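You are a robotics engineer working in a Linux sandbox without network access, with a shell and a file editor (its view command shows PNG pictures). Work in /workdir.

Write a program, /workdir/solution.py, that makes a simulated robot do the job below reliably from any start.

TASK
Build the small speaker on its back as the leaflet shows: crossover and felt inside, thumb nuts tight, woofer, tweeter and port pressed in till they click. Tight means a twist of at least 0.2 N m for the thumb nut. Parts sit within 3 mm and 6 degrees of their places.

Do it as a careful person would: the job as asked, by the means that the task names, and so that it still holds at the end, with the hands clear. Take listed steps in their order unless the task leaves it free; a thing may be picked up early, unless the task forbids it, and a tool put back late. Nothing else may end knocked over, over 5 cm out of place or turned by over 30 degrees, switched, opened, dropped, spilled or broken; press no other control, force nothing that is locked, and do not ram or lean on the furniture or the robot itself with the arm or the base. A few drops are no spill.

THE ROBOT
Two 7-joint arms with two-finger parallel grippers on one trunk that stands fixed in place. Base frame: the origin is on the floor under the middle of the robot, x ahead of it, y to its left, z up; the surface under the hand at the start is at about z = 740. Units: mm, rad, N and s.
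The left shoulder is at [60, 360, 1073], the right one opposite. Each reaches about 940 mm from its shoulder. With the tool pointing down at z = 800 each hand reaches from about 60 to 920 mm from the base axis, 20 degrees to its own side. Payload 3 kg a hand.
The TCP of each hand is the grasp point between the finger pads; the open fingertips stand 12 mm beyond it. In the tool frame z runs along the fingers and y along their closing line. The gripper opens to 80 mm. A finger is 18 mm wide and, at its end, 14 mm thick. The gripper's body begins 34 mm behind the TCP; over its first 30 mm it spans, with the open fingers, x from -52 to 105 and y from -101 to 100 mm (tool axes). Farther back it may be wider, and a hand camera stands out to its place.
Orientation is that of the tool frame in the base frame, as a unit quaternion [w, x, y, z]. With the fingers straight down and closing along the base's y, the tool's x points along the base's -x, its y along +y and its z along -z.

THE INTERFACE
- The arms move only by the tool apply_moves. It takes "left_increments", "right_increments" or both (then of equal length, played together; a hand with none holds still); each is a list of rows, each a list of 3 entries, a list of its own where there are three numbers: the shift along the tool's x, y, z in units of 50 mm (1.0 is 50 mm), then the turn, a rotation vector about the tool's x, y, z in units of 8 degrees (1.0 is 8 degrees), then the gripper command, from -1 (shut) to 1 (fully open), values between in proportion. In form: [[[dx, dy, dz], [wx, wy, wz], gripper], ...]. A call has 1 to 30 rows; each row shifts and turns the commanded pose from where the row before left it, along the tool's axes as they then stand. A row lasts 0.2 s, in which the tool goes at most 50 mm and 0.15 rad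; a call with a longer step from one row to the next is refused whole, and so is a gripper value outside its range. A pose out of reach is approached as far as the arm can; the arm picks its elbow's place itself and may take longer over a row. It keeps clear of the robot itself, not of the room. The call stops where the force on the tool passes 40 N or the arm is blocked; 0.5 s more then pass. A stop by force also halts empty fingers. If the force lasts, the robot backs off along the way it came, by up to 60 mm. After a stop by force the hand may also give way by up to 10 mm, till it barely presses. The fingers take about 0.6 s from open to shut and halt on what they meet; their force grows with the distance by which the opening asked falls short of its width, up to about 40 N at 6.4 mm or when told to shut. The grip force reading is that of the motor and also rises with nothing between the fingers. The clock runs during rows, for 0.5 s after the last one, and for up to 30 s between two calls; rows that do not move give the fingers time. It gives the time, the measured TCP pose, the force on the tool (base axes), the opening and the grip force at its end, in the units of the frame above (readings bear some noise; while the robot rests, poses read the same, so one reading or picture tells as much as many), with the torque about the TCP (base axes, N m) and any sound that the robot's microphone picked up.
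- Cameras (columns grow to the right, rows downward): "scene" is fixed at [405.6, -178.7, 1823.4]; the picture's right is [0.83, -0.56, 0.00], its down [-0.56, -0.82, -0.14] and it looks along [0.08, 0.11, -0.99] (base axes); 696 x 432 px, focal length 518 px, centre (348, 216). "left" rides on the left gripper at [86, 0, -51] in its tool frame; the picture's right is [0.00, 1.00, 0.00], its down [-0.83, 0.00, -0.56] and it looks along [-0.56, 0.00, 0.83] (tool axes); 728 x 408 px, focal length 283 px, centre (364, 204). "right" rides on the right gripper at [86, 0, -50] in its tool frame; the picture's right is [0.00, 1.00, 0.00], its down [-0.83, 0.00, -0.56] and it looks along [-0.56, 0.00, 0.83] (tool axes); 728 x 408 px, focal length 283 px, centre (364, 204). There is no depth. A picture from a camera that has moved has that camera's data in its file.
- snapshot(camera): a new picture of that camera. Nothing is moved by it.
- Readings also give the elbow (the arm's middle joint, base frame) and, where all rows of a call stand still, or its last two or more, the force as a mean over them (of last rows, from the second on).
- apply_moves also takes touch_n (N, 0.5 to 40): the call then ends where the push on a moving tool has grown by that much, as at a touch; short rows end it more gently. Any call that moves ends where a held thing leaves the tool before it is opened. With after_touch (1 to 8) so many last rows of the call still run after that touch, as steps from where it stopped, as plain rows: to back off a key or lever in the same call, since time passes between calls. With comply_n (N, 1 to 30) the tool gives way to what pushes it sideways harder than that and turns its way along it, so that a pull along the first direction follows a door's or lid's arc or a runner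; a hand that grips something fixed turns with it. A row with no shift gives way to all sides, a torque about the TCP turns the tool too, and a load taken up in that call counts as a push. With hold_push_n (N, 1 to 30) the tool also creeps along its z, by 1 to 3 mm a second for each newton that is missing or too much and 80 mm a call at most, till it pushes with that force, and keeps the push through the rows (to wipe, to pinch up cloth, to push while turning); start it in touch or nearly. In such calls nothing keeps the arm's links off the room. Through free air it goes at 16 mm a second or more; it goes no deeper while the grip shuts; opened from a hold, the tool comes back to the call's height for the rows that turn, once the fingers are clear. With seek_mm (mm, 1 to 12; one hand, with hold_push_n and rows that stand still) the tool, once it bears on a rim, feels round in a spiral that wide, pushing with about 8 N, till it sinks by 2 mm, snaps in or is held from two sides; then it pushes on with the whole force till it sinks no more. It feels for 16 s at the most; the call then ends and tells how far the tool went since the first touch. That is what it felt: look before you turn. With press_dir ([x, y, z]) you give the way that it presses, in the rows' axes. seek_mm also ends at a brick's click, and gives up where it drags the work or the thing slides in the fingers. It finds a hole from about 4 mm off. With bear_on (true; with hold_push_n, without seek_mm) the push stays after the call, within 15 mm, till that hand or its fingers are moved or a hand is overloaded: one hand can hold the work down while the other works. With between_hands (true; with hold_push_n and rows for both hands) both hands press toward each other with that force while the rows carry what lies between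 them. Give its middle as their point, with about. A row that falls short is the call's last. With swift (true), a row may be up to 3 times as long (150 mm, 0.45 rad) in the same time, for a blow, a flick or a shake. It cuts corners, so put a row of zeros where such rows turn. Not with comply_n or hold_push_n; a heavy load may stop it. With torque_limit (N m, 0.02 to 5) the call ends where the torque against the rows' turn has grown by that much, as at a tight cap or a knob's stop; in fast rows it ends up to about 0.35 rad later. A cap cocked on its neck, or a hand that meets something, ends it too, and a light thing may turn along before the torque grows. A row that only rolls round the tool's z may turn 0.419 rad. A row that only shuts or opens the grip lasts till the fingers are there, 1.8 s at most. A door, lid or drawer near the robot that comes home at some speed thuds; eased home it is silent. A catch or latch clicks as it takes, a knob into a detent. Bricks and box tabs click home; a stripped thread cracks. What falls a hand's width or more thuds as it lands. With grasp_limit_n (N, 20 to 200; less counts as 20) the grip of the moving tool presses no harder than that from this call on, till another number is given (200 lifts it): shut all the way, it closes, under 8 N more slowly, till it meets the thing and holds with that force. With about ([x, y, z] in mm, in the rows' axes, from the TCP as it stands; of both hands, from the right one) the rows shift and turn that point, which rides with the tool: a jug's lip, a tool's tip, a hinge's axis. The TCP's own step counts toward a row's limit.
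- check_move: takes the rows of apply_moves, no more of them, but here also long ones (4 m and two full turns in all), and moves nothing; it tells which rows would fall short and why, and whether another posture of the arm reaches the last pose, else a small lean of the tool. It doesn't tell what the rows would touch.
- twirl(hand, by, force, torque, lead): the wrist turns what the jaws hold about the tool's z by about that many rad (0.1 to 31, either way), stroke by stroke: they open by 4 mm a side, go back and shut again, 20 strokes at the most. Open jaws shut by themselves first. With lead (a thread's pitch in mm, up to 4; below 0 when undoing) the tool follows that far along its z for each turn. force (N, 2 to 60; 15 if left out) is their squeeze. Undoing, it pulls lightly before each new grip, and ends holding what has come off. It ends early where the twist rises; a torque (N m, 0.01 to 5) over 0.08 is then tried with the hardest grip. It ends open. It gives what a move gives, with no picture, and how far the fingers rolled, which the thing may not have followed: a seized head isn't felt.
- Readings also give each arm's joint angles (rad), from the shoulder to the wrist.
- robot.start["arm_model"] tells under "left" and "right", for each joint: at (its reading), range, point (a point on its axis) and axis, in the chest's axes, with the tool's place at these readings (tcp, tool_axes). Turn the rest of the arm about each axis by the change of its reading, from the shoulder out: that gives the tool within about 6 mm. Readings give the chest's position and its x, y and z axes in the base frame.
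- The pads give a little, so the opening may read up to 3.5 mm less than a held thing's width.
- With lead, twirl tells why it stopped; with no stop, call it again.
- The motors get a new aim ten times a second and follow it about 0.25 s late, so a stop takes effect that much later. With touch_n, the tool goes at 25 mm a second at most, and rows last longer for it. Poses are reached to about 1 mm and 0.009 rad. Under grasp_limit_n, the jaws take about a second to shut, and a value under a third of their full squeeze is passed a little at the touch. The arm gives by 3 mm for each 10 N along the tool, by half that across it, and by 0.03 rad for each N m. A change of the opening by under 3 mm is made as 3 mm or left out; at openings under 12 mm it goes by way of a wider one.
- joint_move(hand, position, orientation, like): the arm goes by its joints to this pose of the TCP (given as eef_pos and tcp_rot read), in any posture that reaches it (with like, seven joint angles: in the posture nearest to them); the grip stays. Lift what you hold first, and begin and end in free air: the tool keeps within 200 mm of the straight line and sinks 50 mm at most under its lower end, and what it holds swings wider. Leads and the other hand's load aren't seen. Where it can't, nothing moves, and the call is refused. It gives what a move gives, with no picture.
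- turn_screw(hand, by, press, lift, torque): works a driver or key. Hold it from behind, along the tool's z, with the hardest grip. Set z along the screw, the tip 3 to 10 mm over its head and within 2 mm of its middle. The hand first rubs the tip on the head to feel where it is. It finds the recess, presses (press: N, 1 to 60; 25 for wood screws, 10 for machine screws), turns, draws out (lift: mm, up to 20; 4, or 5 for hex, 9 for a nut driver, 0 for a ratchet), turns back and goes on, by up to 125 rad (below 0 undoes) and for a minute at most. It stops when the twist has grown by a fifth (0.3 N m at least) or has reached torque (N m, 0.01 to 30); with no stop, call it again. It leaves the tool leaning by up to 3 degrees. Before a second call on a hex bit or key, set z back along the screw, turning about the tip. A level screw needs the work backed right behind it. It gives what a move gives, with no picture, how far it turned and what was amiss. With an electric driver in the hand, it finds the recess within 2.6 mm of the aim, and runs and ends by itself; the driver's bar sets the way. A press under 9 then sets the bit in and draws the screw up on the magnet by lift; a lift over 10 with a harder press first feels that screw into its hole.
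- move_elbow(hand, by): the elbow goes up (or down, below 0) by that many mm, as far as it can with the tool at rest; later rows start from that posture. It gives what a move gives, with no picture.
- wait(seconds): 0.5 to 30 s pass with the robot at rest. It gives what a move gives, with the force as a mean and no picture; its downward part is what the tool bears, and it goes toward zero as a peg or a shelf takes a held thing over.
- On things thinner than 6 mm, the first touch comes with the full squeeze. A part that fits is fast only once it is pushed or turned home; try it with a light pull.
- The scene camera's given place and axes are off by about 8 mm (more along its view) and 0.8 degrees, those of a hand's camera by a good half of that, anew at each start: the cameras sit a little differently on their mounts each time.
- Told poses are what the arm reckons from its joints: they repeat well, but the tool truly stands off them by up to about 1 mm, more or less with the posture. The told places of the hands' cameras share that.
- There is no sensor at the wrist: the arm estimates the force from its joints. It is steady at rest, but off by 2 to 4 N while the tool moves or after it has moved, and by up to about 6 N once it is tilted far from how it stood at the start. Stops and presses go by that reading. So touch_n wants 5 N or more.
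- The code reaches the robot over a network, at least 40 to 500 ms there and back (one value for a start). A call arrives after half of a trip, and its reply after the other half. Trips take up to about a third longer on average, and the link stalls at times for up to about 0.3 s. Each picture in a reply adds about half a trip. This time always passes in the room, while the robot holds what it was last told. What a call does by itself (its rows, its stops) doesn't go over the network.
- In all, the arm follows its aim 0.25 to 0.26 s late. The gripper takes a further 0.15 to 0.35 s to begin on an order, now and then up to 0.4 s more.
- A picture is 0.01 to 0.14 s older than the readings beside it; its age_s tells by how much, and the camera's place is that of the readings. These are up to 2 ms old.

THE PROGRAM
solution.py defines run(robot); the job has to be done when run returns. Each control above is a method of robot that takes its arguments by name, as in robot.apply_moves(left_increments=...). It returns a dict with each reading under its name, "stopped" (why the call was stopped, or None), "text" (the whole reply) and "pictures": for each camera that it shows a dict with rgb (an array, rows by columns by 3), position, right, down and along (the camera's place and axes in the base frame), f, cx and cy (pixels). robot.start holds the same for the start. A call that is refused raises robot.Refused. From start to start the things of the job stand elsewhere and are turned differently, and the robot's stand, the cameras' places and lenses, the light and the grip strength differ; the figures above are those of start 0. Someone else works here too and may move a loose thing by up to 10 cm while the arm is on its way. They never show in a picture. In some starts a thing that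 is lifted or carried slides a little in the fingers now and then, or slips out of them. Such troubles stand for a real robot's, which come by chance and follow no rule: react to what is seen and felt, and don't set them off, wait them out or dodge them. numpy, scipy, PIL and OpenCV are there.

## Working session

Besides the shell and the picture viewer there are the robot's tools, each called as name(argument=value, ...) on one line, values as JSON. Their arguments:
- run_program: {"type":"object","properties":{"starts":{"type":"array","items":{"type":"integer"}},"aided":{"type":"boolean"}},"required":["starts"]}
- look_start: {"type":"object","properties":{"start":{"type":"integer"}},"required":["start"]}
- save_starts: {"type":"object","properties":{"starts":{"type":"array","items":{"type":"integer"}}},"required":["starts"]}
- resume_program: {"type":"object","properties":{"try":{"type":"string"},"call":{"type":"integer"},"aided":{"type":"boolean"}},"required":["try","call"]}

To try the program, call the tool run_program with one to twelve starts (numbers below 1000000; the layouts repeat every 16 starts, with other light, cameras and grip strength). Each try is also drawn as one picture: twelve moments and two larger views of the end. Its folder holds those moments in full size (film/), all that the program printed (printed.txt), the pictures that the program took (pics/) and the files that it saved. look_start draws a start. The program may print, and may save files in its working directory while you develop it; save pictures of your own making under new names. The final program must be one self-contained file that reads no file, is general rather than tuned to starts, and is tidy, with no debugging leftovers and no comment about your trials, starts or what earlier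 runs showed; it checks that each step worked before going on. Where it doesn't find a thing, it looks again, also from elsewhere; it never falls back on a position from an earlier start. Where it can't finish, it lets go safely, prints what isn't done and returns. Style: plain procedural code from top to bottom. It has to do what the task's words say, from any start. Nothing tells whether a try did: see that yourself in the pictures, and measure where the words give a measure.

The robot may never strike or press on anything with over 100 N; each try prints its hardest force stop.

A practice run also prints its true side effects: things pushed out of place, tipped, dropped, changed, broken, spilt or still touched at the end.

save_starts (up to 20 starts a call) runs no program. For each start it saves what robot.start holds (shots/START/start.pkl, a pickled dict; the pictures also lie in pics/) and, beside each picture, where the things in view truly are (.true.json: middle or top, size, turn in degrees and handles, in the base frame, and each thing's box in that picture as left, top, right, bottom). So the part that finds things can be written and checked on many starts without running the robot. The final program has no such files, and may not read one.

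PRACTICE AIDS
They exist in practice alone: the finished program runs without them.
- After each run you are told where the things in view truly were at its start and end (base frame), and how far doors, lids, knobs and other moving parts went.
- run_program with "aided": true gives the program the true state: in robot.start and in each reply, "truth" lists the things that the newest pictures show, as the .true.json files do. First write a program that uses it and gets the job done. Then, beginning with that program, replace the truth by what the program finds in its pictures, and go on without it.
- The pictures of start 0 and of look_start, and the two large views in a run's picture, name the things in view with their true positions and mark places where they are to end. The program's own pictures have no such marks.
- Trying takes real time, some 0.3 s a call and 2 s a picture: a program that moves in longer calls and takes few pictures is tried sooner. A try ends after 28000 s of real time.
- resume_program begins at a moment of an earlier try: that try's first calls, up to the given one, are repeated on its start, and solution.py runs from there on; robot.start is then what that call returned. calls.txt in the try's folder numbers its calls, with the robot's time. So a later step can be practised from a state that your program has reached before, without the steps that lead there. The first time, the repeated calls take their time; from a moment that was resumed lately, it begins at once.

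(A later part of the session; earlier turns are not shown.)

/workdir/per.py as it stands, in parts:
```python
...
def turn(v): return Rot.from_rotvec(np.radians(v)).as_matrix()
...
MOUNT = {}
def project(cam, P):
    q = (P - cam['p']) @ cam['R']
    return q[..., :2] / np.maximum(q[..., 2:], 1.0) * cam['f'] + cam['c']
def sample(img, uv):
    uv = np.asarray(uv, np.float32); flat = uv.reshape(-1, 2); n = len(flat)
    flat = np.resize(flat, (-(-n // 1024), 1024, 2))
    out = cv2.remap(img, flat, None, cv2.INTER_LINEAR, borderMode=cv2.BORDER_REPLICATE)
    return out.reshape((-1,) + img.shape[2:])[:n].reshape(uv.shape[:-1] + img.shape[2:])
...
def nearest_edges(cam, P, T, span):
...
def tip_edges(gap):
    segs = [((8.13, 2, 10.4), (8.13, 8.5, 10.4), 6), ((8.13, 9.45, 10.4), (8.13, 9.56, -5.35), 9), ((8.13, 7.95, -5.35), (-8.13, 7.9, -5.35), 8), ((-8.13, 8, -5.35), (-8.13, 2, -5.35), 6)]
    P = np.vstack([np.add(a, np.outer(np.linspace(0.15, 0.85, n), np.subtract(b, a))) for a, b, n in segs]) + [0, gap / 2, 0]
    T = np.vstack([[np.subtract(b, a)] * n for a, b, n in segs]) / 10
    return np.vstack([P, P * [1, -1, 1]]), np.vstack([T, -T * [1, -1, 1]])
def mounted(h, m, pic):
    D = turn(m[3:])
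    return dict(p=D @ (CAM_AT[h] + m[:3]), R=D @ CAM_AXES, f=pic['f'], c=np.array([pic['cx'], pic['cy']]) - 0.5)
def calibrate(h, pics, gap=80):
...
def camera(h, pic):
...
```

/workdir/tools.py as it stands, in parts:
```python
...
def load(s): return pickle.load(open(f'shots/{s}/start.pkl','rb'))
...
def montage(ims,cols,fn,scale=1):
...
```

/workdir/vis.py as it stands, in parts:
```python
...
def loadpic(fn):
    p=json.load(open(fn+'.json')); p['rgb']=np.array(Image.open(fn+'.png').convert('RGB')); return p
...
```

```bash
cd /workdir; cat >> per.py <<'E'
# solids: x, y, half x, half y, corner radius, foot, top
SOLIDS = {
 'nut': [(0, 0, 0, 0, 12.3, 0, 14)],
 'port': [(0, 0, 0, 0, 15.5, 28, 36), (0, 0, 0, 0, 10, 0, 28)],
 'tweeter': [(0, 0, 0, 0, 21, 16, 24), (0, 0, 0, 0, 14, 0, 16)],
 'woofer': [(0, 0, 0, 0, 29, 30, 38), (0, 0, 0, 0, 19.5, 0, 30)],
 'crossover': [(0, 0, 35, 22, 0, 0, 1.6), (0, 0, 0, 0, 12, 1.6, 28), (0, 17, 12, 3, 0, 1.6, 7), (0, -17, 12, 3, 0, 1.6, 7)],
 'felt': [(0, 0, 25, 30, 3, 0, 26)],
 'baffle': [(0, 0, 62, 98, 0, 0, 9)],
 'cabinet': [(0, 0, 62, 98, 0, 0, 75)],
}
def contour(x, y, hx, hy, r, z, step=3.0):
    P, N = [], []
    if hx:
        for n, a, b in (((1, 0), hx, hy), ((-1, 0), hx, hy), ((0, 1), hy, hx), ((0, -1), hy, hx)):
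            t = np.linspace(1.5 - b, b - 1.5, max(1, min(24, int(2 * b / step))))
            P += [np.multiply(n, a + r) + np.outer(t, (-n[1], n[0]))]; N += [[n] * len(t)]
    else:
        a = np.linspace(0, 2 * np.pi, int(np.clip(r * 3, 12, 48)), endpoint=False)
        N = [np.c_[np.cos(a), np.sin(a)]]; P = [N[0] * r]
    P, N = np.vstack(P) + [x, y], np.vstack(N)
    return np.c_[P, np.full(len(P), z)], np.c_[N, np.zeros(len(N))]
def place(x, P): return P @ turn([0, 0, x[3]]).T + x[:3]
E
cat > tmp/t3.py <<'E'
import sys,glob; sys.path.insert(0,'.')
from vis import *; from tools import *; import per
K=pickle.load(open('runs/005_start0/keep.pkl','rb'))
for h in ('left','right'):
    m=per.calibrate(h,[r['pictures'][h] for n,r,_ in K if n==h])[0]; m[:3]+=[.87,-.18,-.8]
def side(i,h,ctr,hw=35,z1=45,res=.12):
    c=per.camera(h,loadpic('runs/004_start0/pics/%03d_%s'%(i,h)))
    d=np.array(ctr,float)-c['p'][:2];d/=np.linalg.norm(d);e=np.array([d[1],-d[0],0])
    u=np.arange(-hw,hw,res);v=np.arange(z1,-15,-res)
    P=np.r_[ctr,740]+u[None,:,None]*e+v[:,None,None]*np.array([0,0,1.])
    im=per.sample(c['rgb'],per.project(c,P));im=(255*(im/255.)**.6).astype(np.uint8)
    for x in range(-30,31,5):
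        for z in range(0,41,5): cv2.circle(im,(int((x+hw)/res),int((z1-z)/res)),2 if x%10==0 and z%10==0 else 1,(0,255,255),-1)
    return im
montage([side(28,'right',[375,70]),side(45,'left',[688,144]),side(51,'left',[779,-108]),side(39,'left',[608,63]),side(22,'right',[566,-258]),side(39,'left',[777,34])],3,'tmp/m0.png')
E
python3 tmp/t3.py
```

```text
(no output)
```

View /workdir/tmp/m0.png

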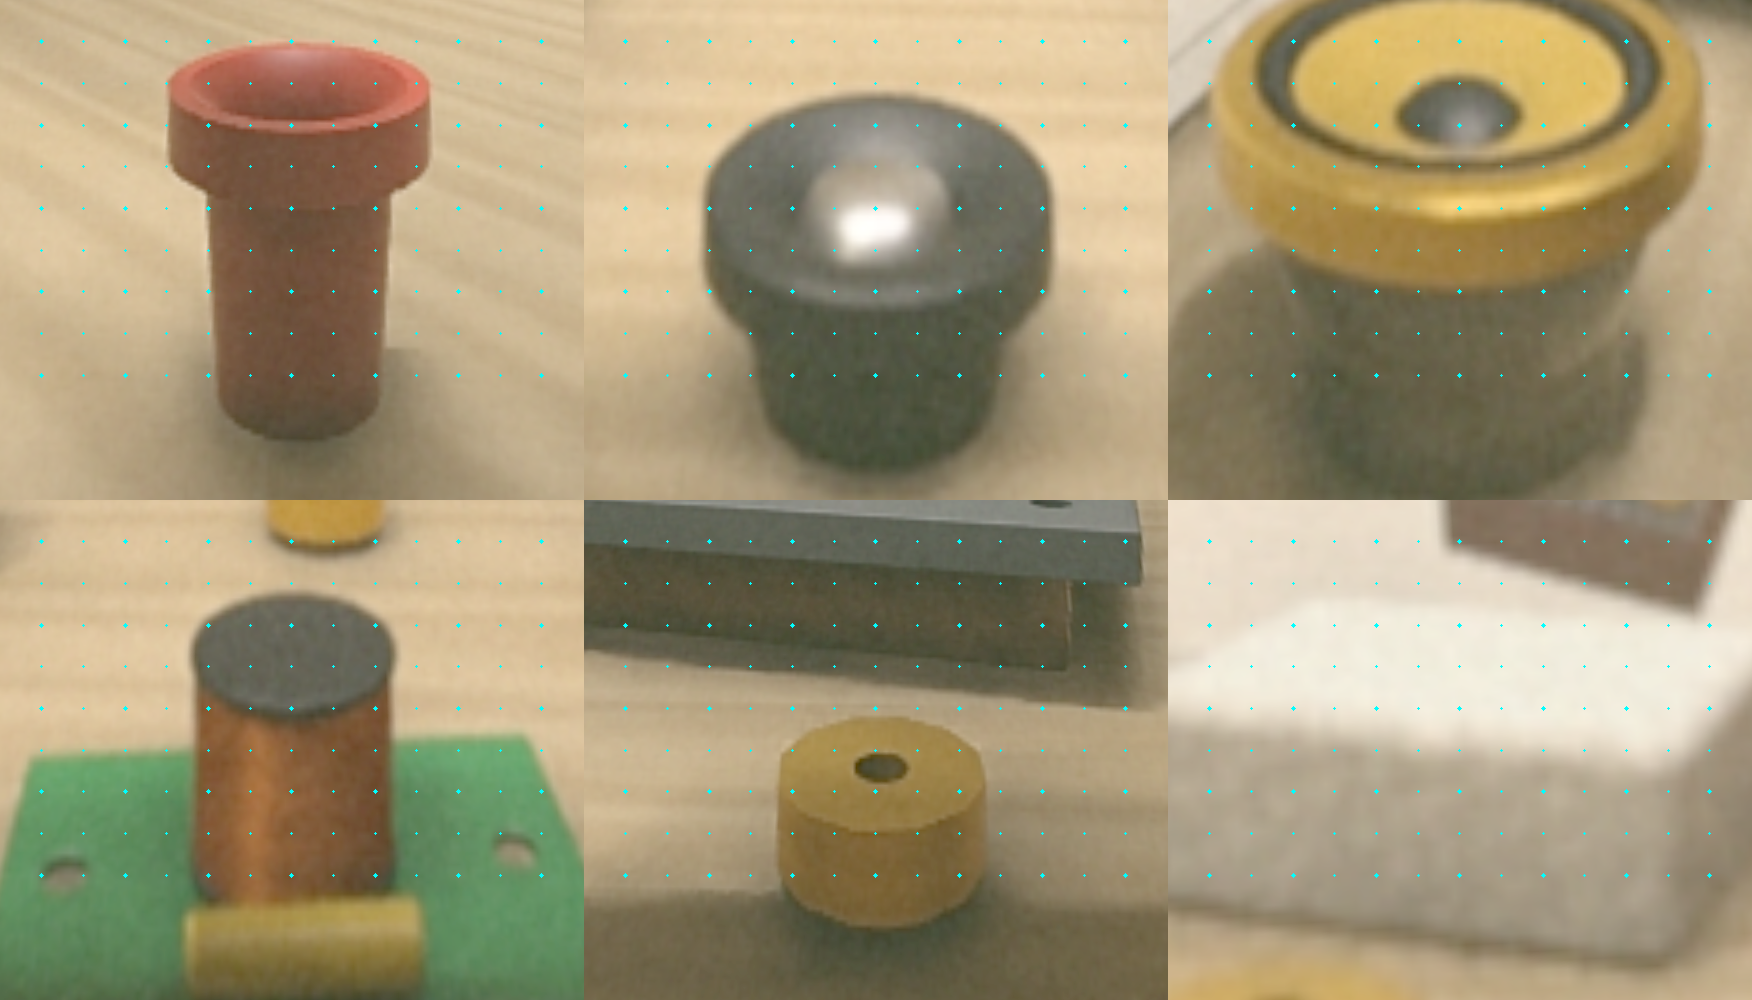

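```bash
cd /workdir; python3 - <<'E'
s=open('per.py').read()
# fold the steady bias into the fingertip model
s=s.replace("for a, b, n in segs]) + [0, gap / 2, 0]","for a, b, n in segs]) + [0.6, gap / 2, -0.5]")
s+='''
ALL, NEAR, FAR = 0, 1, -1
EDGES = {
 'nut': [(0, 0, 0, 0, 12.3, 14, ALL), (0, 0, 0, 0, 12.3, 0, NEAR), (0, 0, 0, 0, 3.2, 14, ALL)],
 'port': [(0, 0, 0, 0, 15.5, 36, ALL), (0, 0, 0, 0, 15.5, 28, NEAR), (0, 0, 0, 0, 9.7, 0, NEAR)],
 'tweeter': [(0, 0, 0, 0, 21, 22, FAR), (0, 0, 0, 0, 21, 15, NEAR), (0, 0, 0, 0, 13.5, 0, NEAR)],
 'woofer': [(0, 0, 0, 0, 29, 37, FAR), (0, 0, 0, 0, 29, 30, NEAR), (0, 0, 0, 0, 24, 38, ALL), (0, 0, 0, 0, 20, 37, ALL)],
 'crossover': [(0, 0, 35, 22, 0, 1.6, FAR), (0, 0, 35, 22, 0, 0, NEAR), (0, 0, 0, 0, 12, 27.6, ALL), (27.5, 0, 0, 0, 2.7, 1, ALL), (-27.5, 0, 0, 0, 2.7, 1, ALL)],
 'felt': [(0, 0, 27.5, 32.5, 0, 25.5, FAR), (0, 0, 27.5, 32.5, 0, 0.5, NEAR)],
 'baffle': [(0, 0, 62, 98, 0, 9, FAR), (0, 0, 62, 98, 0, 0, NEAR), (0, -44, 0, 0, 24.6, 9, NEAR), (0, -44, 0, 0, 24.6, 0, FAR), (0, 13, 0, 0, 12, 9, NEAR), (0, 13, 0, 0, 12, 0, FAR), (0, 58.3, 0, 0, 16.6, 9, NEAR), (0, 58.3, 0, 0, 16.6, 0, FAR)],
 'cabinet': [(0, 0, 62, 98, 0, 75, ALL), (0, 0, 62, 98, 0, 0, NEAR), (0, 0, 54, 90, 0, 75, ALL), (27.5, 40, 0, 0, 4, 14, ALL), (-27.5, 40, 0, 0, 4, 14, ALL)],
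}
SOLIDS['baffle'] = []
SOLIDS['cabinet'] = [(58, 0, 4, 98, 0, 0, 75), (-58, 0, 4, 98, 0, 0, 75), (0, 94, 62, 4, 0, 0, 75), (0, -94, 62, 4, 0, 0, 75)] + [(a, b, 6, 6, 0, 0, 75) for a in (48, -48) for b in (84, -84)]
SOLIDS['tweeter'][0] = (0, 0, 0, 0, 21, 15, 22)
def inside(solids, P):
    d = np.full(P.shape[:-1], 1e3)
    for x, y, hx, hy, r, z0, z1 in solids:
        a, b = abs(P[..., 0] - x) - hx, abs(P[..., 1] - y) - hy
        flat = np.hypot(np.maximum(a, 0), np.maximum(b, 0)) + np.minimum(np.maximum(a, b), 0) - r
        up = np.maximum(z0 - P[..., 2], P[..., 2] - z1)
        d = np.minimum(d, np.hypot(np.maximum(flat, 0), np.maximum(up, 0)) + np.minimum(np.maximum(flat, up), 0))
    return d
def outline(name, eye):
    out = []
    for k, (*shape, side) in enumerate(EDGES[name]):
        P, N = contour(*shape)
        ray = eye - P; ray /= np.linalg.norm(ray, axis=1, keepdims=True)
        ok = (side * (ray * N).sum(1) >= 0) & (inside(SOLIDS[name], P[:, None] + ray[:, None] * np.arange(2, 110, 2.0)[:, None]).min(1) > -0.8)
        out.append(np.c_[P, N, np.full(len(P), k)][ok])
    out = np.vstack(out)
    return out[:, :3], np.cross([0, 0, 1], out[:, 3:6]), out[:, 6].astype(int)
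def open_view(h, pic, gap):
    mask = np.ones(pic['rgb'].shape[:2], np.float32); mask[:4] = mask[-4:] = mask[:, :4] = mask[:, -4:] = 0
    cam = mounted(h, MOUNT[h], pic)
    for s in (1, -1):
        for box in (((-1, 16), (12, -7)), ((7, 28), (-5, -40))):
            P = np.array([[x, s * (gap / 2 + y), z] for x in (-11, 11) for y in box[0] for z in box[1]])
            if box[0][0] > 0: P = np.array([[x, s * (gap / 2 + y), z] for x in (-12, 12) for y, z in ((7, -5), (17, -5), (29, -28), (18, -28))])
            cv2.fillConvexPoly(mask, cv2.convexHull(project(cam, P).round().astype(np.int32)), 0)
    return cv2.erode(mask, np.ones((3, 3)))
def fit(name, cams, x0, spans=(5, 3, 2), firm=0.5):
    x = np.array(x0, float)
    for span in spans:
        seen = []
        for cam in cams:
            R = turn([0, 0, x[3]])
            P, T, K = outline(name, (cam['p'] - x[:3]) @ R)
            seen.append((cam, P, *nearest_edges(cam, place(x, P), T @ R.T, span), K))
        miss = lambda x: np.concatenate([((project(c, place(x, P)) - uv) * n).sum(1) * w for c, P, uv, n, w, K in seen] + [(x - x0) * [0.01, 0.01, firm, 0.01]])
        x = least_squares(miss, x, loss='cauchy', f_scale=span / 4).x
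    return x, seen
'''
open('per.py','w').write(s)
E
cat > data.py <<'E'
import glob,pickle,os,numpy as np,per
NAME={'speaker cabinet':'cabinet','crossover board':'crossover','felt block':'felt','baffle board':'baffle','woofer':'woofer','tweeter':'tweeter','port tube':'port','thumb nut':'nut'}
def tpose(t):
    x=np.r_[t['centre'][:2],t['foot_top_z'][0],t['yaw']].astype(float)
    if t['name']=='speaker cabinet': x[:3]=per.place(x,np.array([0,-6.,0]))
    return x
def get(s):
    run=glob.glob(f'runs/00[789]_start{s}')[0]
    K=pickle.load(open(run+'/keep.pkl','rb'));TT=K[-1]['truth'];K=K[:-1]
    for h in ('left','right'):
        fn=f'tmp/cal{s}{h}.npy'
        if not os.path.exists(fn): np.save(fn,per.calibrate(h,[k['pic'] for k in K if k['hand']==h and k['name']=='survey'])[0])
        per.MOUNT[h]=np.load(fn)
    for k in K:
        k['cam']=per.camera(k['hand'],k['pic'])
        if k['hand']!='scene': k['cam']['open']=per.open_view(k['hand'],k['pic'],80)
    return K,[(NAME[t['name']],tpose(t)) for t in TT if t['name'] in NAME],TT
E
cat > tmp/t4.py <<'E'
import sys; sys.path.insert(0,'.')
from vis import *; from tools import *; import per,data
R={};E={}
for s in range(16,32):
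    K,T,_=data.get(s)
    for name,x0 in T:
        cams=[k['cam'] for k in K if k['name'] not in('survey','scene') and data.NAME.get(k['name'],k['name'])==name and np.linalg.norm(k['at'][:2]-x0[:2])<(120 if name!='nut' else 40)]
        if not cams: continue
        x,seen=per.fit(name,cams,x0)
        R.setdefault(name,[]).append(x-x0)
        for c,P,uv,n,w,KK in seen:
            Rz=per.turn([0,0,x[3]]);PP,TT,_=per.outline(name,(c['p']-x[:3])@Rz)
            W=per.place(x,P);u0=per.project(c,W)
            N=np.zeros_like(P)
            for k,e in enumerate(per.EDGES[name]):
                Pk,Nk=per.contour(*e[:6]);i=KK==k
                N[i]=Nk[np.linalg.norm(P[i][:,None]-Pk,axis=2).argmin(1)] if i.any() else 0
            J=np.c_[[((per.project(c,W+d*.1)-u0)*n).sum(1)*10 for d in (N@Rz.T,np.array([0,0,1.]),Rz[:,0],Rz[:,1])]].T
            E.setdefault(name,[]).append(np.c_[KK,w,((uv-u0)*n).sum(1),J])
for name in R:
    print(name,len(R[name]),'mean',np.mean(R[name],0),'sd',np.std(R[name],0),'max',np.abs(R[name]).max(0))
    A=np.vstack(E[name])
    for k,e in enumerate(per.EDGES[name]):
        B=A[A[:,0]==k];nj=2 if e[0]==e[1]==0 else 4
        r=least_squares(lambda d:np.r_[(B[:,3:3+nj]@d-B[:,2])*B[:,1],d*.5],np.zeros(nj),loss='cauchy',f_scale=.5)
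        print('    ',e,'w %.2f'%B[:,1].mean(),'dr,dz,dx,dy',r.x,'inl %.2f'%np.mean(abs(B[:,3:3+nj]@r.x-B[:,2])[B[:,1]>0]<.7))
E
rm -f tmp/cal*.npy; time python3 tmp/t4.py
```

```text
cabinet 16 mean [ 0.94  0.37  1.61 -0.13] sd [0.57 0.68 0.5  0.39] max [1.74 1.72 2.64 0.8 ]
     (0, 0, 62, 98, 0, 75, 0) w 0.77 dr,dz,dx,dy [0.09 0.3 ] inl 0.84
     (0, 0, 62, 98, 0, 0, 1) w 0.87 dr,dz,dx,dy [0.32 0.91] inl 0.86
     (0, 0, 54, 90, 0, 75, 0) w 0.75 dr,dz,dx,dy [-0.26 -0.28] inl 0.83
     (27.5, 40, 0, 0, 4, 14, 0) w 0.24 dr,dz,dx,dy [-0.66  0.73  0.06  0.35] inl 0.55
     (-27.5, 40, 0, 0, 4, 14, 0) w 0.27 dr,dz,dx,dy [-0.44  1.3  -0.3  -0.25] inl 0.44
crossover 16 mean [ 0.11  0.24  0.35 -0.12] sd [0.68 0.55 0.49 0.35] max [1.32 1.18 0.98 0.9 ]
     (0, 0, 35, 22, 0, 1.6, -1) w 0.96 dr,dz,dx,dy [-0.02 -0.18] inl 0.90
     (0, 0, 35, 22, 0, 0, 1) w 0.97 dr,dz,dx,dy [0.09 0.5 ] inl 0.95
     (0, 0, 0, 0, 12, 27.6, 0) w 0.87 dr,dz,dx,dy [ 0.38 -0.27] inl 0.71
     (27.5, 0, 0, 0, 2.7, 1, 0) w 0.92 dr,dz,dx,dy [-0.51 -0.28 -0.54  0.01] inl 0.87
     (-27.5, 0, 0, 0, 2.7, 1, 0) w 0.92 dr,dz,dx,dy [-0.55 -0.31  0.58 -0.  ] inl 0.93
felt 16 mean [ 1.5   0.34 -2.65  0.03] sd [1.35 0.65 1.44 0.31] max [4.89 2.29 6.41 0.74]
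     (0, 0, 27.5, 32.5, 0, 25.5, -1) w 0.88 dr,dz,dx,dy [ 0.21 -0.52] inl 0.79
     (0, 0, 27.5, 32.5, 0, 0.5, 1) w 0.62 dr,dz,dx,dy [-0.07  0.41] inl 0.67
baffle 16 mean [ 0.12  0.11 -0.09 -0.05] sd [0.43 0.51 0.52 0.33] max [0.84 1.13 1.03 0.6 ]
     (0, 0, 62, 98, 0, 9, -1) w 0.81 dr,dz,dx,dy [-0.17  0.16] inl 0.86
     (0, 0, 62, 98, 0, 0, 1) w 0.63 dr,dz,dx,dy [-0.13  0.33] inl 0.72
     (0, -44, 0, 0, 24.6, 9, 1) w 0.78 dr,dz,dx,dy [-0.22  0.08 -0.01  0.01] inl 0.80
     (0, -44, 0, 0, 24.6, 0, -1) w 0.39 dr,dz,dx,dy [-0.02  0.8  -0.38 -0.02] inl 0.68
     (0, 13, 0, 0, 12, 9, 1) w 0.84 dr,dz,dx,dy [-0.45  0.25 -0.05 -0.82] inl 0.92
     (0, 13, 0, 0, 12, 0, -1) w 0.41 dr,dz,dx,dy [-0.16  0.76 -0.37 -0.59] inl 0.57
     (0, 58.3, 0, 0, 16.6, 9, 1) w 0.69 dr,dz,dx,dy [-0.09  0.29 -0.1  -0.34] inl 0.85
     (0, 58.3, 0, 0, 16.6, 0, -1) w 0.43 dr,dz,dx,dy [-0.07  1.01 -0.23 -0.25] inl 0.71
woofer 16 mean [-0.18  0.25 -0.32 -1.82] sd [0.6  0.36 0.83 5.54] max [1.42 0.82 1.8  8.91]
     (0, 0, 0, 0, 29, 37, -1) w 0.90 dr,dz,dx,dy [-0.57  1.01] inl 0.76
     (0, 0, 0, 0, 29, 30, 1) w 0.72 dr,dz,dx,dy [-0.33 -0.9 ] inl 0.89
     (0, 0, 0, 0, 24, 38, 0) w 1.00 dr,dz,dx,dy [0.33 0.42] inl 0.93
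     (0, 0, 0, 0, 20, 37, 0) w 1.00 dr,dz,dx,dy [-0.37 -0.58] inl 0.95
tweeter 16 mean [-0.87  0.04  1.35 -0.08] sd [3.19 0.55 3.22 0.16] max [10.65  1.24 12.23  0.6 ]
     (0, 0, 0, 0, 21, 22, -1) w 0.87 dr,dz,dx,dy [ 0.1  -0.14] inl 0.95
     (0, 0, 0, 0, 21, 15, 1) w 0.72 dr,dz,dx,dy [-0.13 -0.6 ] inl 0.81
     (0, 0, 0, 0, 13.5, 0, 1) w 0.72 dr,dz,dx,dy [1.42 0.26] inl 0.70
port 16 mean [-0.16 -0.11  0.14  1.34] sd [0.54 0.47 0.68 5.02] max [ 0.96  1.15  1.38 11.05]
     (0, 0, 0, 0, 15.5, 36, 0) w 0.88 dr,dz,dx,dy [ 0.05 -0.08] inl 0.96
     (0, 0, 0, 0, 15.5, 28, 1) w 0.64 dr,dz,dx,dy [-0.28 -0.7 ] inl 0.84
     (0, 0, 0, 0, 9.7, 0, 1) w 0.80 dr,dz,dx,dy [-0.07 -0.04] inl 0.85
nut 61 mean [ 0.26  0.2  -0.09  0.38] sd [0.63 0.55 0.19 4.05] max [1.48 1.6  0.93 8.38]
     (0, 0, 0, 0, 12.3, 14, 0) w 0.90 dr,dz,dx,dy [ 0.05 -0.1 ] inl 1.00
     (0, 0, 0, 0, 12.3, 0, 1) w 0.62 dr,dz,dx,dy [-0.45  2.21] inl 0.82
     (0, 0, 0, 0, 3.2, 14, 0) w 1.00 dr,dz,dx,dy [-0.12  0.04] inl 1.00
real	1m3.190s
user	0m28.206s
sys	0m35.916s
```

```bash
cd /workdir && ls && cat head.py && cat per.py
```

```text
ba.py
data.py
head.py
per.py
pics
runs
shots
solution.py
start0
tmp
tools.py
vis.py
import pickle
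import numpy as np
import cv2
from scipy.spatial.transform import Rotation as Rot

DOWN = np.diag([-1.0, 1.0, -1.0])
SHOULDER = {'left': np.array([60., 360, 1073]), 'right': np.array([60., -360, 1073])}
S = {}
AT = {}
GAP = {'left': 80.0, 'right': 80.0}

def log(*a): print(*a, file=open('log.txt', 'a'))
def turn(v): return Rot.from_rotvec(np.radians(v)).as_matrix()
def axes(q): return turn([q[5], -q[4], 0]) @ turn([0, 0, q[3]]) @ DOWN
def as_pose(p, R, near):
    z = R[:, 2]
    lean = z[:2] / max(np.hypot(*z[:2]), 1e-9) * np.degrees(np.arctan2(np.hypot(*z[:2]), -z[2]))
    M = turn([lean[1], -lean[0], 0]).T @ R @ DOWN
    yaw = np.degrees(np.arctan2(M[1, 0], M[0, 0]))
    return np.r_[p, near + (yaw - near + 180) % 360 - 180, lean]
def measured(h):
    r = S['r']; q = r[h + '_tcp_rot']
    return as_pose(r[h + '_eef_pos'], Rot.from_quat([q[1], q[2], q[3], q[0]]).as_matrix(), AT[h][3] if h in AT else 0)
def begin(robot):
    S['robot'] = robot; S['r'] = robot.start
    for h in SHOULDER: AT[h] = measured(h)
def call(name, **kw):
    r = getattr(S['robot'], name)(**kw); S['r'] = r
    return r
def stretch(h, q):
    z = axes(q)[:, 2]; f = q[:3] - 207 * z - SHOULDER[h]; a = f @ z
    return np.hypot(a, np.sqrt(f @ f - a * a) - 88)
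def pose(p, yaw=0, lean=(0, 0)): return np.r_[p, yaw, lean].astype(float)
def go(h, *path, gap=None, step=45.0, quiet=False, **kw):
    if gap is not None: GAP[h] = gap
    rows = []; a = AT[h]
    for b in path:
        d = b - a
        n = max(1, int(np.ceil(max(np.linalg.norm(d[:3]) / step, (abs(d[3]) + np.hypot(d[4], d[5])) / 8))))
        for i in range(n):
            R0, R1 = axes(a + d * i / n), axes(a + d * (i + 1) / n)
            rows.append([(R0.T @ d[:3] / n / 50).tolist(), (np.degrees(Rot.from_matrix(R0.T @ R1).as_rotvec()) / 8).tolist(), GAP[h] / 40 - 1])
        a = b
    for i in range(0, len(rows), 30):
        r = call('apply_moves', **{h + '_increments': rows[i:i + 30]}, **kw)
        if r['stopped']: break
    AT[h] = np.array(a, float)
    m = measured(h)
    (print if r['stopped'] and 'touch_n' not in kw else log)('go', h, np.round(a, 1), 'err', np.round(m - a, 1), r['stopped'], 'F', r[h + '_force'], 'w', r[h + '_grip_width'], 't', r['clock'], 'elb', r[h + '_elbow'], r[h + '_joint angles'], [l for l in r['text'].split('\n') if not l.startswith(('left', 'right', 'chest', 'clock', 'truth'))])
    if r['stopped'] or np.linalg.norm(m[:3] - a[:3]) > 3: AT[h] = m
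    return r
def grip(h, w, n=1, **kw):
    GAP[h] = w
    r = call('apply_moves', **{h + '_increments': [[[0, 0, 0], [0, 0, 0], w / 40 - 1]] * n}, **kw)
    log('grip', h, w, r[h + '_grip_width'], r[h + '_finger_force'], r['stopped'], r['clock'], r[h + '_force'], [l for l in r['text'].split('\n') if not l.startswith(('left', 'right', 'chest', 'clock', 'truth'))])
    return r
def shot(h, name):
    r = S['robot'].snapshot(camera=h)
    S.setdefault('keep', []).append(dict(name=name, hand=h, pic=r['pictures'][h], truth=r.get('truth'), at=AT.get(h), read=measured(h) if h in AT else None, gap=S['r'].get(h + '_grip_width')))
    return r
def dump(): pickle.dump(S['keep'], open('keep.pkl', 'wb'))
import numpy as np
import cv2
from scipy.optimize import least_squares
from scipy.spatial.transform import Rotation as Rot
def turn(v): return Rot.from_rotvec(np.radians(v)).as_matrix()
CAM_AT = {'left': np.array([86.1, 0.1, -49.8]), 'right': np.array([86.1, -0.2, -50.8])}
CAM_AXES = turn([0, -34.12, 0]) @ turn([0, 0, 90])
MOUNT = {}
def project(cam, P):
    q = (P - cam['p']) @ cam['R']
    return q[..., :2] / np.maximum(q[..., 2:], 1.0) * cam['f'] + cam['c']
def sample(img, uv):
    uv = np.asarray(uv, np.float32); flat = uv.reshape(-1, 2); n = len(flat)
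    flat = np.resize(flat, (-(-n // 1024), 1024, 2))
    out = cv2.remap(img, flat, None, cv2.INTER_LINEAR, borderMode=cv2.BORDER_REPLICATE)
    return out.reshape((-1,) + img.shape[2:])[:n].reshape(uv.shape[:-1] + img.shape[2:])
def smooth(rgb): return cv2.GaussianBlur(rgb.astype(np.float32), (0, 0), 0.8)
def normals(cam, P, T):
    uv = project(cam, P); t = project(cam, P + 0.1 * T) - uv
    t /= np.linalg.norm(t, axis=-1, keepdims=True) + 1e-9
    return uv, t, t[..., ::-1] * [-1, 1]
def nearest_edges(cam, P, T, span):
    uv, t, n = normals(cam, P, T)
    s = np.arange(-span - 1, span + 1.01, 0.25)
    line = uv[:, None] + n[:, None] * s[:, None]
    prof = sum(sample(cam['img'], line + k * t[:, None]) for k in (-1, 0, 1)) / 3
    g = np.linalg.norm(prof[:, 6:] - prof[:, :-6], axis=2)
    i = g[:, 1:-1].argmax(1) + 1; k = np.arange(len(P))
    a, b, c = g[k, i - 1], g[k, i], g[k, i + 1]
    off = s[i + 3] + np.clip((a - c) / np.minimum(a - 2 * b + c, -1e-6), -1, 1) / 8
    ok = (b >= a) & (b >= c) & (b > 5)
    if 'open' in cam: ok &= sample(cam['open'], uv) > 0.99
    return uv + n * off[:, None], n, ok * np.minimum(b / 20, 1)
def tip_edges(gap):
    segs = [((8.13, 2, 10.4), (8.13, 8.5, 10.4), 6), ((8.13, 9.45, 10.4), (8.13, 9.56, -5.35), 9), ((8.13, 7.95, -5.35), (-8.13, 7.9, -5.35), 8), ((-8.13, 8, -5.35), (-8.13, 2, -5.35), 6)]
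    P = np.vstack([np.add(a, np.outer(np.linspace(0.15, 0.85, n), np.subtract(b, a))) for a, b, n in segs]) + [0.6, gap / 2, -0.5]
    T = np.vstack([[np.subtract(b, a)] * n for a, b, n in segs]) / 10
    return np.vstack([P, P * [1, -1, 1]]), np.vstack([T, -T * [1, -1, 1]])
def mounted(h, m, pic):
    D = turn(m[3:])
    return dict(p=D @ (CAM_AT[h] + m[:3]), R=D @ CAM_AXES, f=pic['f'], c=np.array([pic['cx'], pic['cy']]) - 0.5)
def calibrate(h, pics, gap=80):
    img = np.mean([smooth(p['rgb']) for p in pics], 0)
    P, T = tip_edges(gap)
    cam = mounted(h, np.zeros(6), pics[0])
    n = normals(cam, P, T)[2]
    g = np.log(cv2.GaussianBlur(img.mean(2), (0, 0), 1) + 10)
    grad = np.dstack([cv2.Sobel(g, -1, 1, 0), cv2.Sobel(g, -1, 0, 1)])
    r = np.arange(-15, 15.1, 0.75)
    shifts = np.stack(np.meshgrid(r, r, r), -1).reshape(-1, 1, 3)
    score = -np.clip((sample(grad, project(cam, P - shifts)) * n).sum(2), -1, 1).mean(1)
    m = np.r_[shifts[score.argmax(), 0], 0, 0, 0]
    for span in (3, 2, 1.5):
        uv, n, w = nearest_edges(dict(mounted(h, m, pics[0]), img=img), P, T, span)
        miss = lambda m: np.r_[((project(mounted(h, m, pics[0]), P) - uv) * n).sum(1) * w, m[3:] * 1.5]
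        r = least_squares(miss, m, loss='cauchy', f_scale=0.5); m = r.x
    MOUNT[h] = m
    return m, score.max(), score.min(), np.sqrt(np.mean(r.fun ** 2))
def camera(h, pic):
    R = Rot.from_matrix(np.array([pic['right'], pic['down'], pic['along']]).T).as_matrix()
    cam = dict(p=np.array(pic['position'], float), R=R, f=pic['f'], c=np.array([pic['cx'], pic['cy']]) - 0.5, rgb=pic['rgb'], img=smooth(pic['rgb']))
    if h in CAM_AT:
        Rt = R @ CAM_AXES.T; pt = cam['p'] - Rt @ CAM_AT[h]
        own = mounted(h, MOUNT[h], pic)
        cam.update(p=pt + Rt @ own['p'], R=Rt @ own['R'], tcp=pt, tool=Rt)
    return cam
# solids: x, y, half x, half y, corner radius, foot, top
SOLIDS = {
 'nut': [(0, 0, 0, 0, 12.3, 0, 14)],
 'port': [(0, 0, 0, 0, 15.5, 28, 36), (0, 0, 0, 0, 10, 0, 28)],
 'tweeter': [(0, 0, 0, 0, 21, 16, 24), (0, 0, 0, 0, 14, 0, 16)],
 'woofer': [(0, 0, 0, 0, 29, 30, 38), (0, 0, 0, 0, 19.5, 0, 30)],
 'crossover': [(0, 0, 35, 22, 0, 0, 1.6), (0, 0, 0, 0, 12, 1.6, 28), (0, 17, 12, 3, 0, 1.6, 7), (0, -17, 12, 3, 0, 1.6, 7)],
 'felt': [(0, 0, 25, 30, 3, 0, 26)],
 'baffle': [(0, 0, 62, 98, 0, 0, 9)],
 'cabinet': [(0, 0, 62, 98, 0, 0, 75)],
}
def contour(x, y, hx, hy, r, z, step=3.0):
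    P, N = [], []
    if hx:
        for n, a, b in (((1, 0), hx, hy), ((-1, 0), hx, hy), ((0, 1), hy, hx), ((0, -1), hy, hx)):
            t = np.linspace(1.5 - b, b - 1.5, max(1, min(24, int(2 * b / step))))
            P += [np.multiply(n, a + r) + np.outer(t, (-n[1], n[0]))]; N += [[n] * len(t)]
    else:
        a = np.linspace(0, 2 * np.pi, int(np.clip(r * 3, 12, 48)), endpoint=False)
        N = [np.c_[np.cos(a), np.sin(a)]]; P = [N[0] * r]
    P, N = np.vstack(P) + [x, y], np.vstack(N)
    return np.c_[P, np.full(len(P), z)], np.c_[N, np.zeros(len(N))]
def place(x, P): return P @ turn([0, 0, x[3]]).T + x[:3]

ALL, NEAR, FAR = 0, 1, -1
EDGES = {
 'nut': [(0, 0, 0, 0, 12.3, 14, ALL), (0, 0, 0, 0, 12.3, 0, NEAR), (0, 0, 0, 0, 3.2, 14, ALL)],
 'port': [(0, 0, 0, 0, 15.5, 36, ALL), (0, 0, 0, 0, 15.5, 28, NEAR), (0, 0, 0, 0, 9.7, 0, NEAR)],
 'tweeter': [(0, 0, 0, 0, 21, 22, FAR), (0, 0, 0, 0, 21, 15, NEAR), (0, 0, 0, 0, 13.5, 0, NEAR)],
 'woofer': [(0, 0, 0, 0, 29, 37, FAR), (0, 0, 0, 0, 29, 30, NEAR), (0, 0, 0, 0, 24, 38, ALL), (0, 0, 0, 0, 20, 37, ALL)],
 'crossover': [(0, 0, 35, 22, 0, 1.6, FAR), (0, 0, 35, 22, 0, 0, NEAR), (0, 0, 0, 0, 12, 27.6, ALL), (27.5, 0, 0, 0, 2.7, 1, ALL), (-27.5, 0, 0, 0, 2.7, 1, ALL)],
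 'felt': [(0, 0, 27.5, 32.5, 0, 25.5, FAR), (0, 0, 27.5, 32.5, 0, 0.5, NEAR)],
 'baffle': [(0, 0, 62, 98, 0, 9, FAR), (0, 0, 62, 98, 0, 0, NEAR), (0, -44, 0, 0, 24.6, 9, NEAR), (0, -44, 0, 0, 24.6, 0, FAR), (0, 13, 0, 0, 12, 9, NEAR), (0, 13, 0, 0, 12, 0, FAR), (0, 58.3, 0, 0, 16.6, 9, NEAR), (0, 58.3, 0, 0, 16.6, 0, FAR)],
 'cabinet': [(0, 0, 62, 98, 0, 75, ALL), (0, 0, 62, 98, 0, 0, NEAR), (0, 0, 54, 90, 0, 75, ALL), (27.5, 40, 0, 0, 4, 14, ALL), (-27.5, 40, 0, 0, 4, 14, ALL)],
}
SOLIDS['baffle'] = []
SOLIDS['cabinet'] = [(58, 0, 4, 98, 0, 0, 75), (-58, 0, 4, 98, 0, 0, 75), (0, 94, 62, 4, 0, 0, 75), (0, -94, 62, 4, 0, 0, 75)] + [(a, b, 6, 6, 0, 0, 75) for a in (48, -48) for b in (84, -84)]
SOLIDS['tweeter'][0] = (0, 0, 0, 0, 21, 15, 22)
def inside(solids, P):
    d = np.full(P.shape[:-1], 1e3)
    for x, y, hx, hy, r, z0, z1 in solids:
        a, b = abs(P[..., 0] - x) - hx, abs(P[..., 1] - y) - hy
        flat = np.hypot(np.maximum(a, 0), np.maximum(b, 0)) + np.minimum(np.maximum(a, b), 0) - r
        up = np.maximum(z0 - P[..., 2], P[..., 2] - z1)
        d = np.minimum(d, np.hypot(np.maximum(flat, 0), np.maximum(up, 0)) + np.minimum(np.maximum(flat, up), 0))
    return d
def outline(name, eye):
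    out = []
    for k, (*shape, side) in enumerate(EDGES[name]):
        P, N = contour(*shape)
        ray = eye - P; ray /= np.linalg.norm(ray, axis=1, keepdims=True)
        ok = (side * (ray * N).sum(1) >= 0) & (inside(SOLIDS[name], P[:, None] + ray[:, None] * np.arange(2, 110, 2.0)[:, None]).min(1) > -0.8)
        out.append(np.c_[P, N, np.full(len(P), k)][ok])
    out = np.vstack(out)
    return out[:, :3], np.cross([0, 0, 1], out[:, 3:6]), out[:, 6].astype(int)
def open_view(h, pic, gap):
    mask = np.ones(pic['rgb'].shape[:2], np.float32); mask[:4] = mask[-4:] = mask[:, :4] = mask[:, -4:] = 0
    cam = mounted(h, MOUNT[h], pic)
    for s in (1, -1):
        for box in (((-1, 16), (12, -7)), ((7, 28), (-5, -40))):
            P = np.array([[x, s * (gap / 2 + y), z] for x in (-11, 11) for y in box[0] for z in box[1]])
            if box[0][0] > 0: P = np.array([[x, s * (gap / 2 + y), z] for x in (-12, 12) for y, z in ((7, -5), (17, -5), (29, -28), (18, -28))])
            cv2.fillConvexPoly(mask, cv2.convexHull(project(cam, P).round().astype(np.int32)), 0)
    return cv2.erode(mask, np.ones((3, 3)))
def fit(name, cams, x0, spans=(5, 3, 2), firm=0.5):
    x = np.array(x0, float)
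    for span in spans:
        seen = []
        for cam in cams:
            R = turn([0, 0, x[3]])
            P, T, K = outline(name, (cam['p'] - x[:3]) @ R)
            seen.append((cam, P, *nearest_edges(cam, place(x, P), T @ R.T, span), K))
        miss = lambda x: np.concatenate([((project(c, place(x, P)) - uv) * n).sum(1) * w for c, P, uv, n, w, K in seen] + [(x - x0) * [0.01, 0.01, firm, 0.01]])
        x = least_squares(miss, x, loss='cauchy', f_scale=span / 4).x
    return x, seen
```

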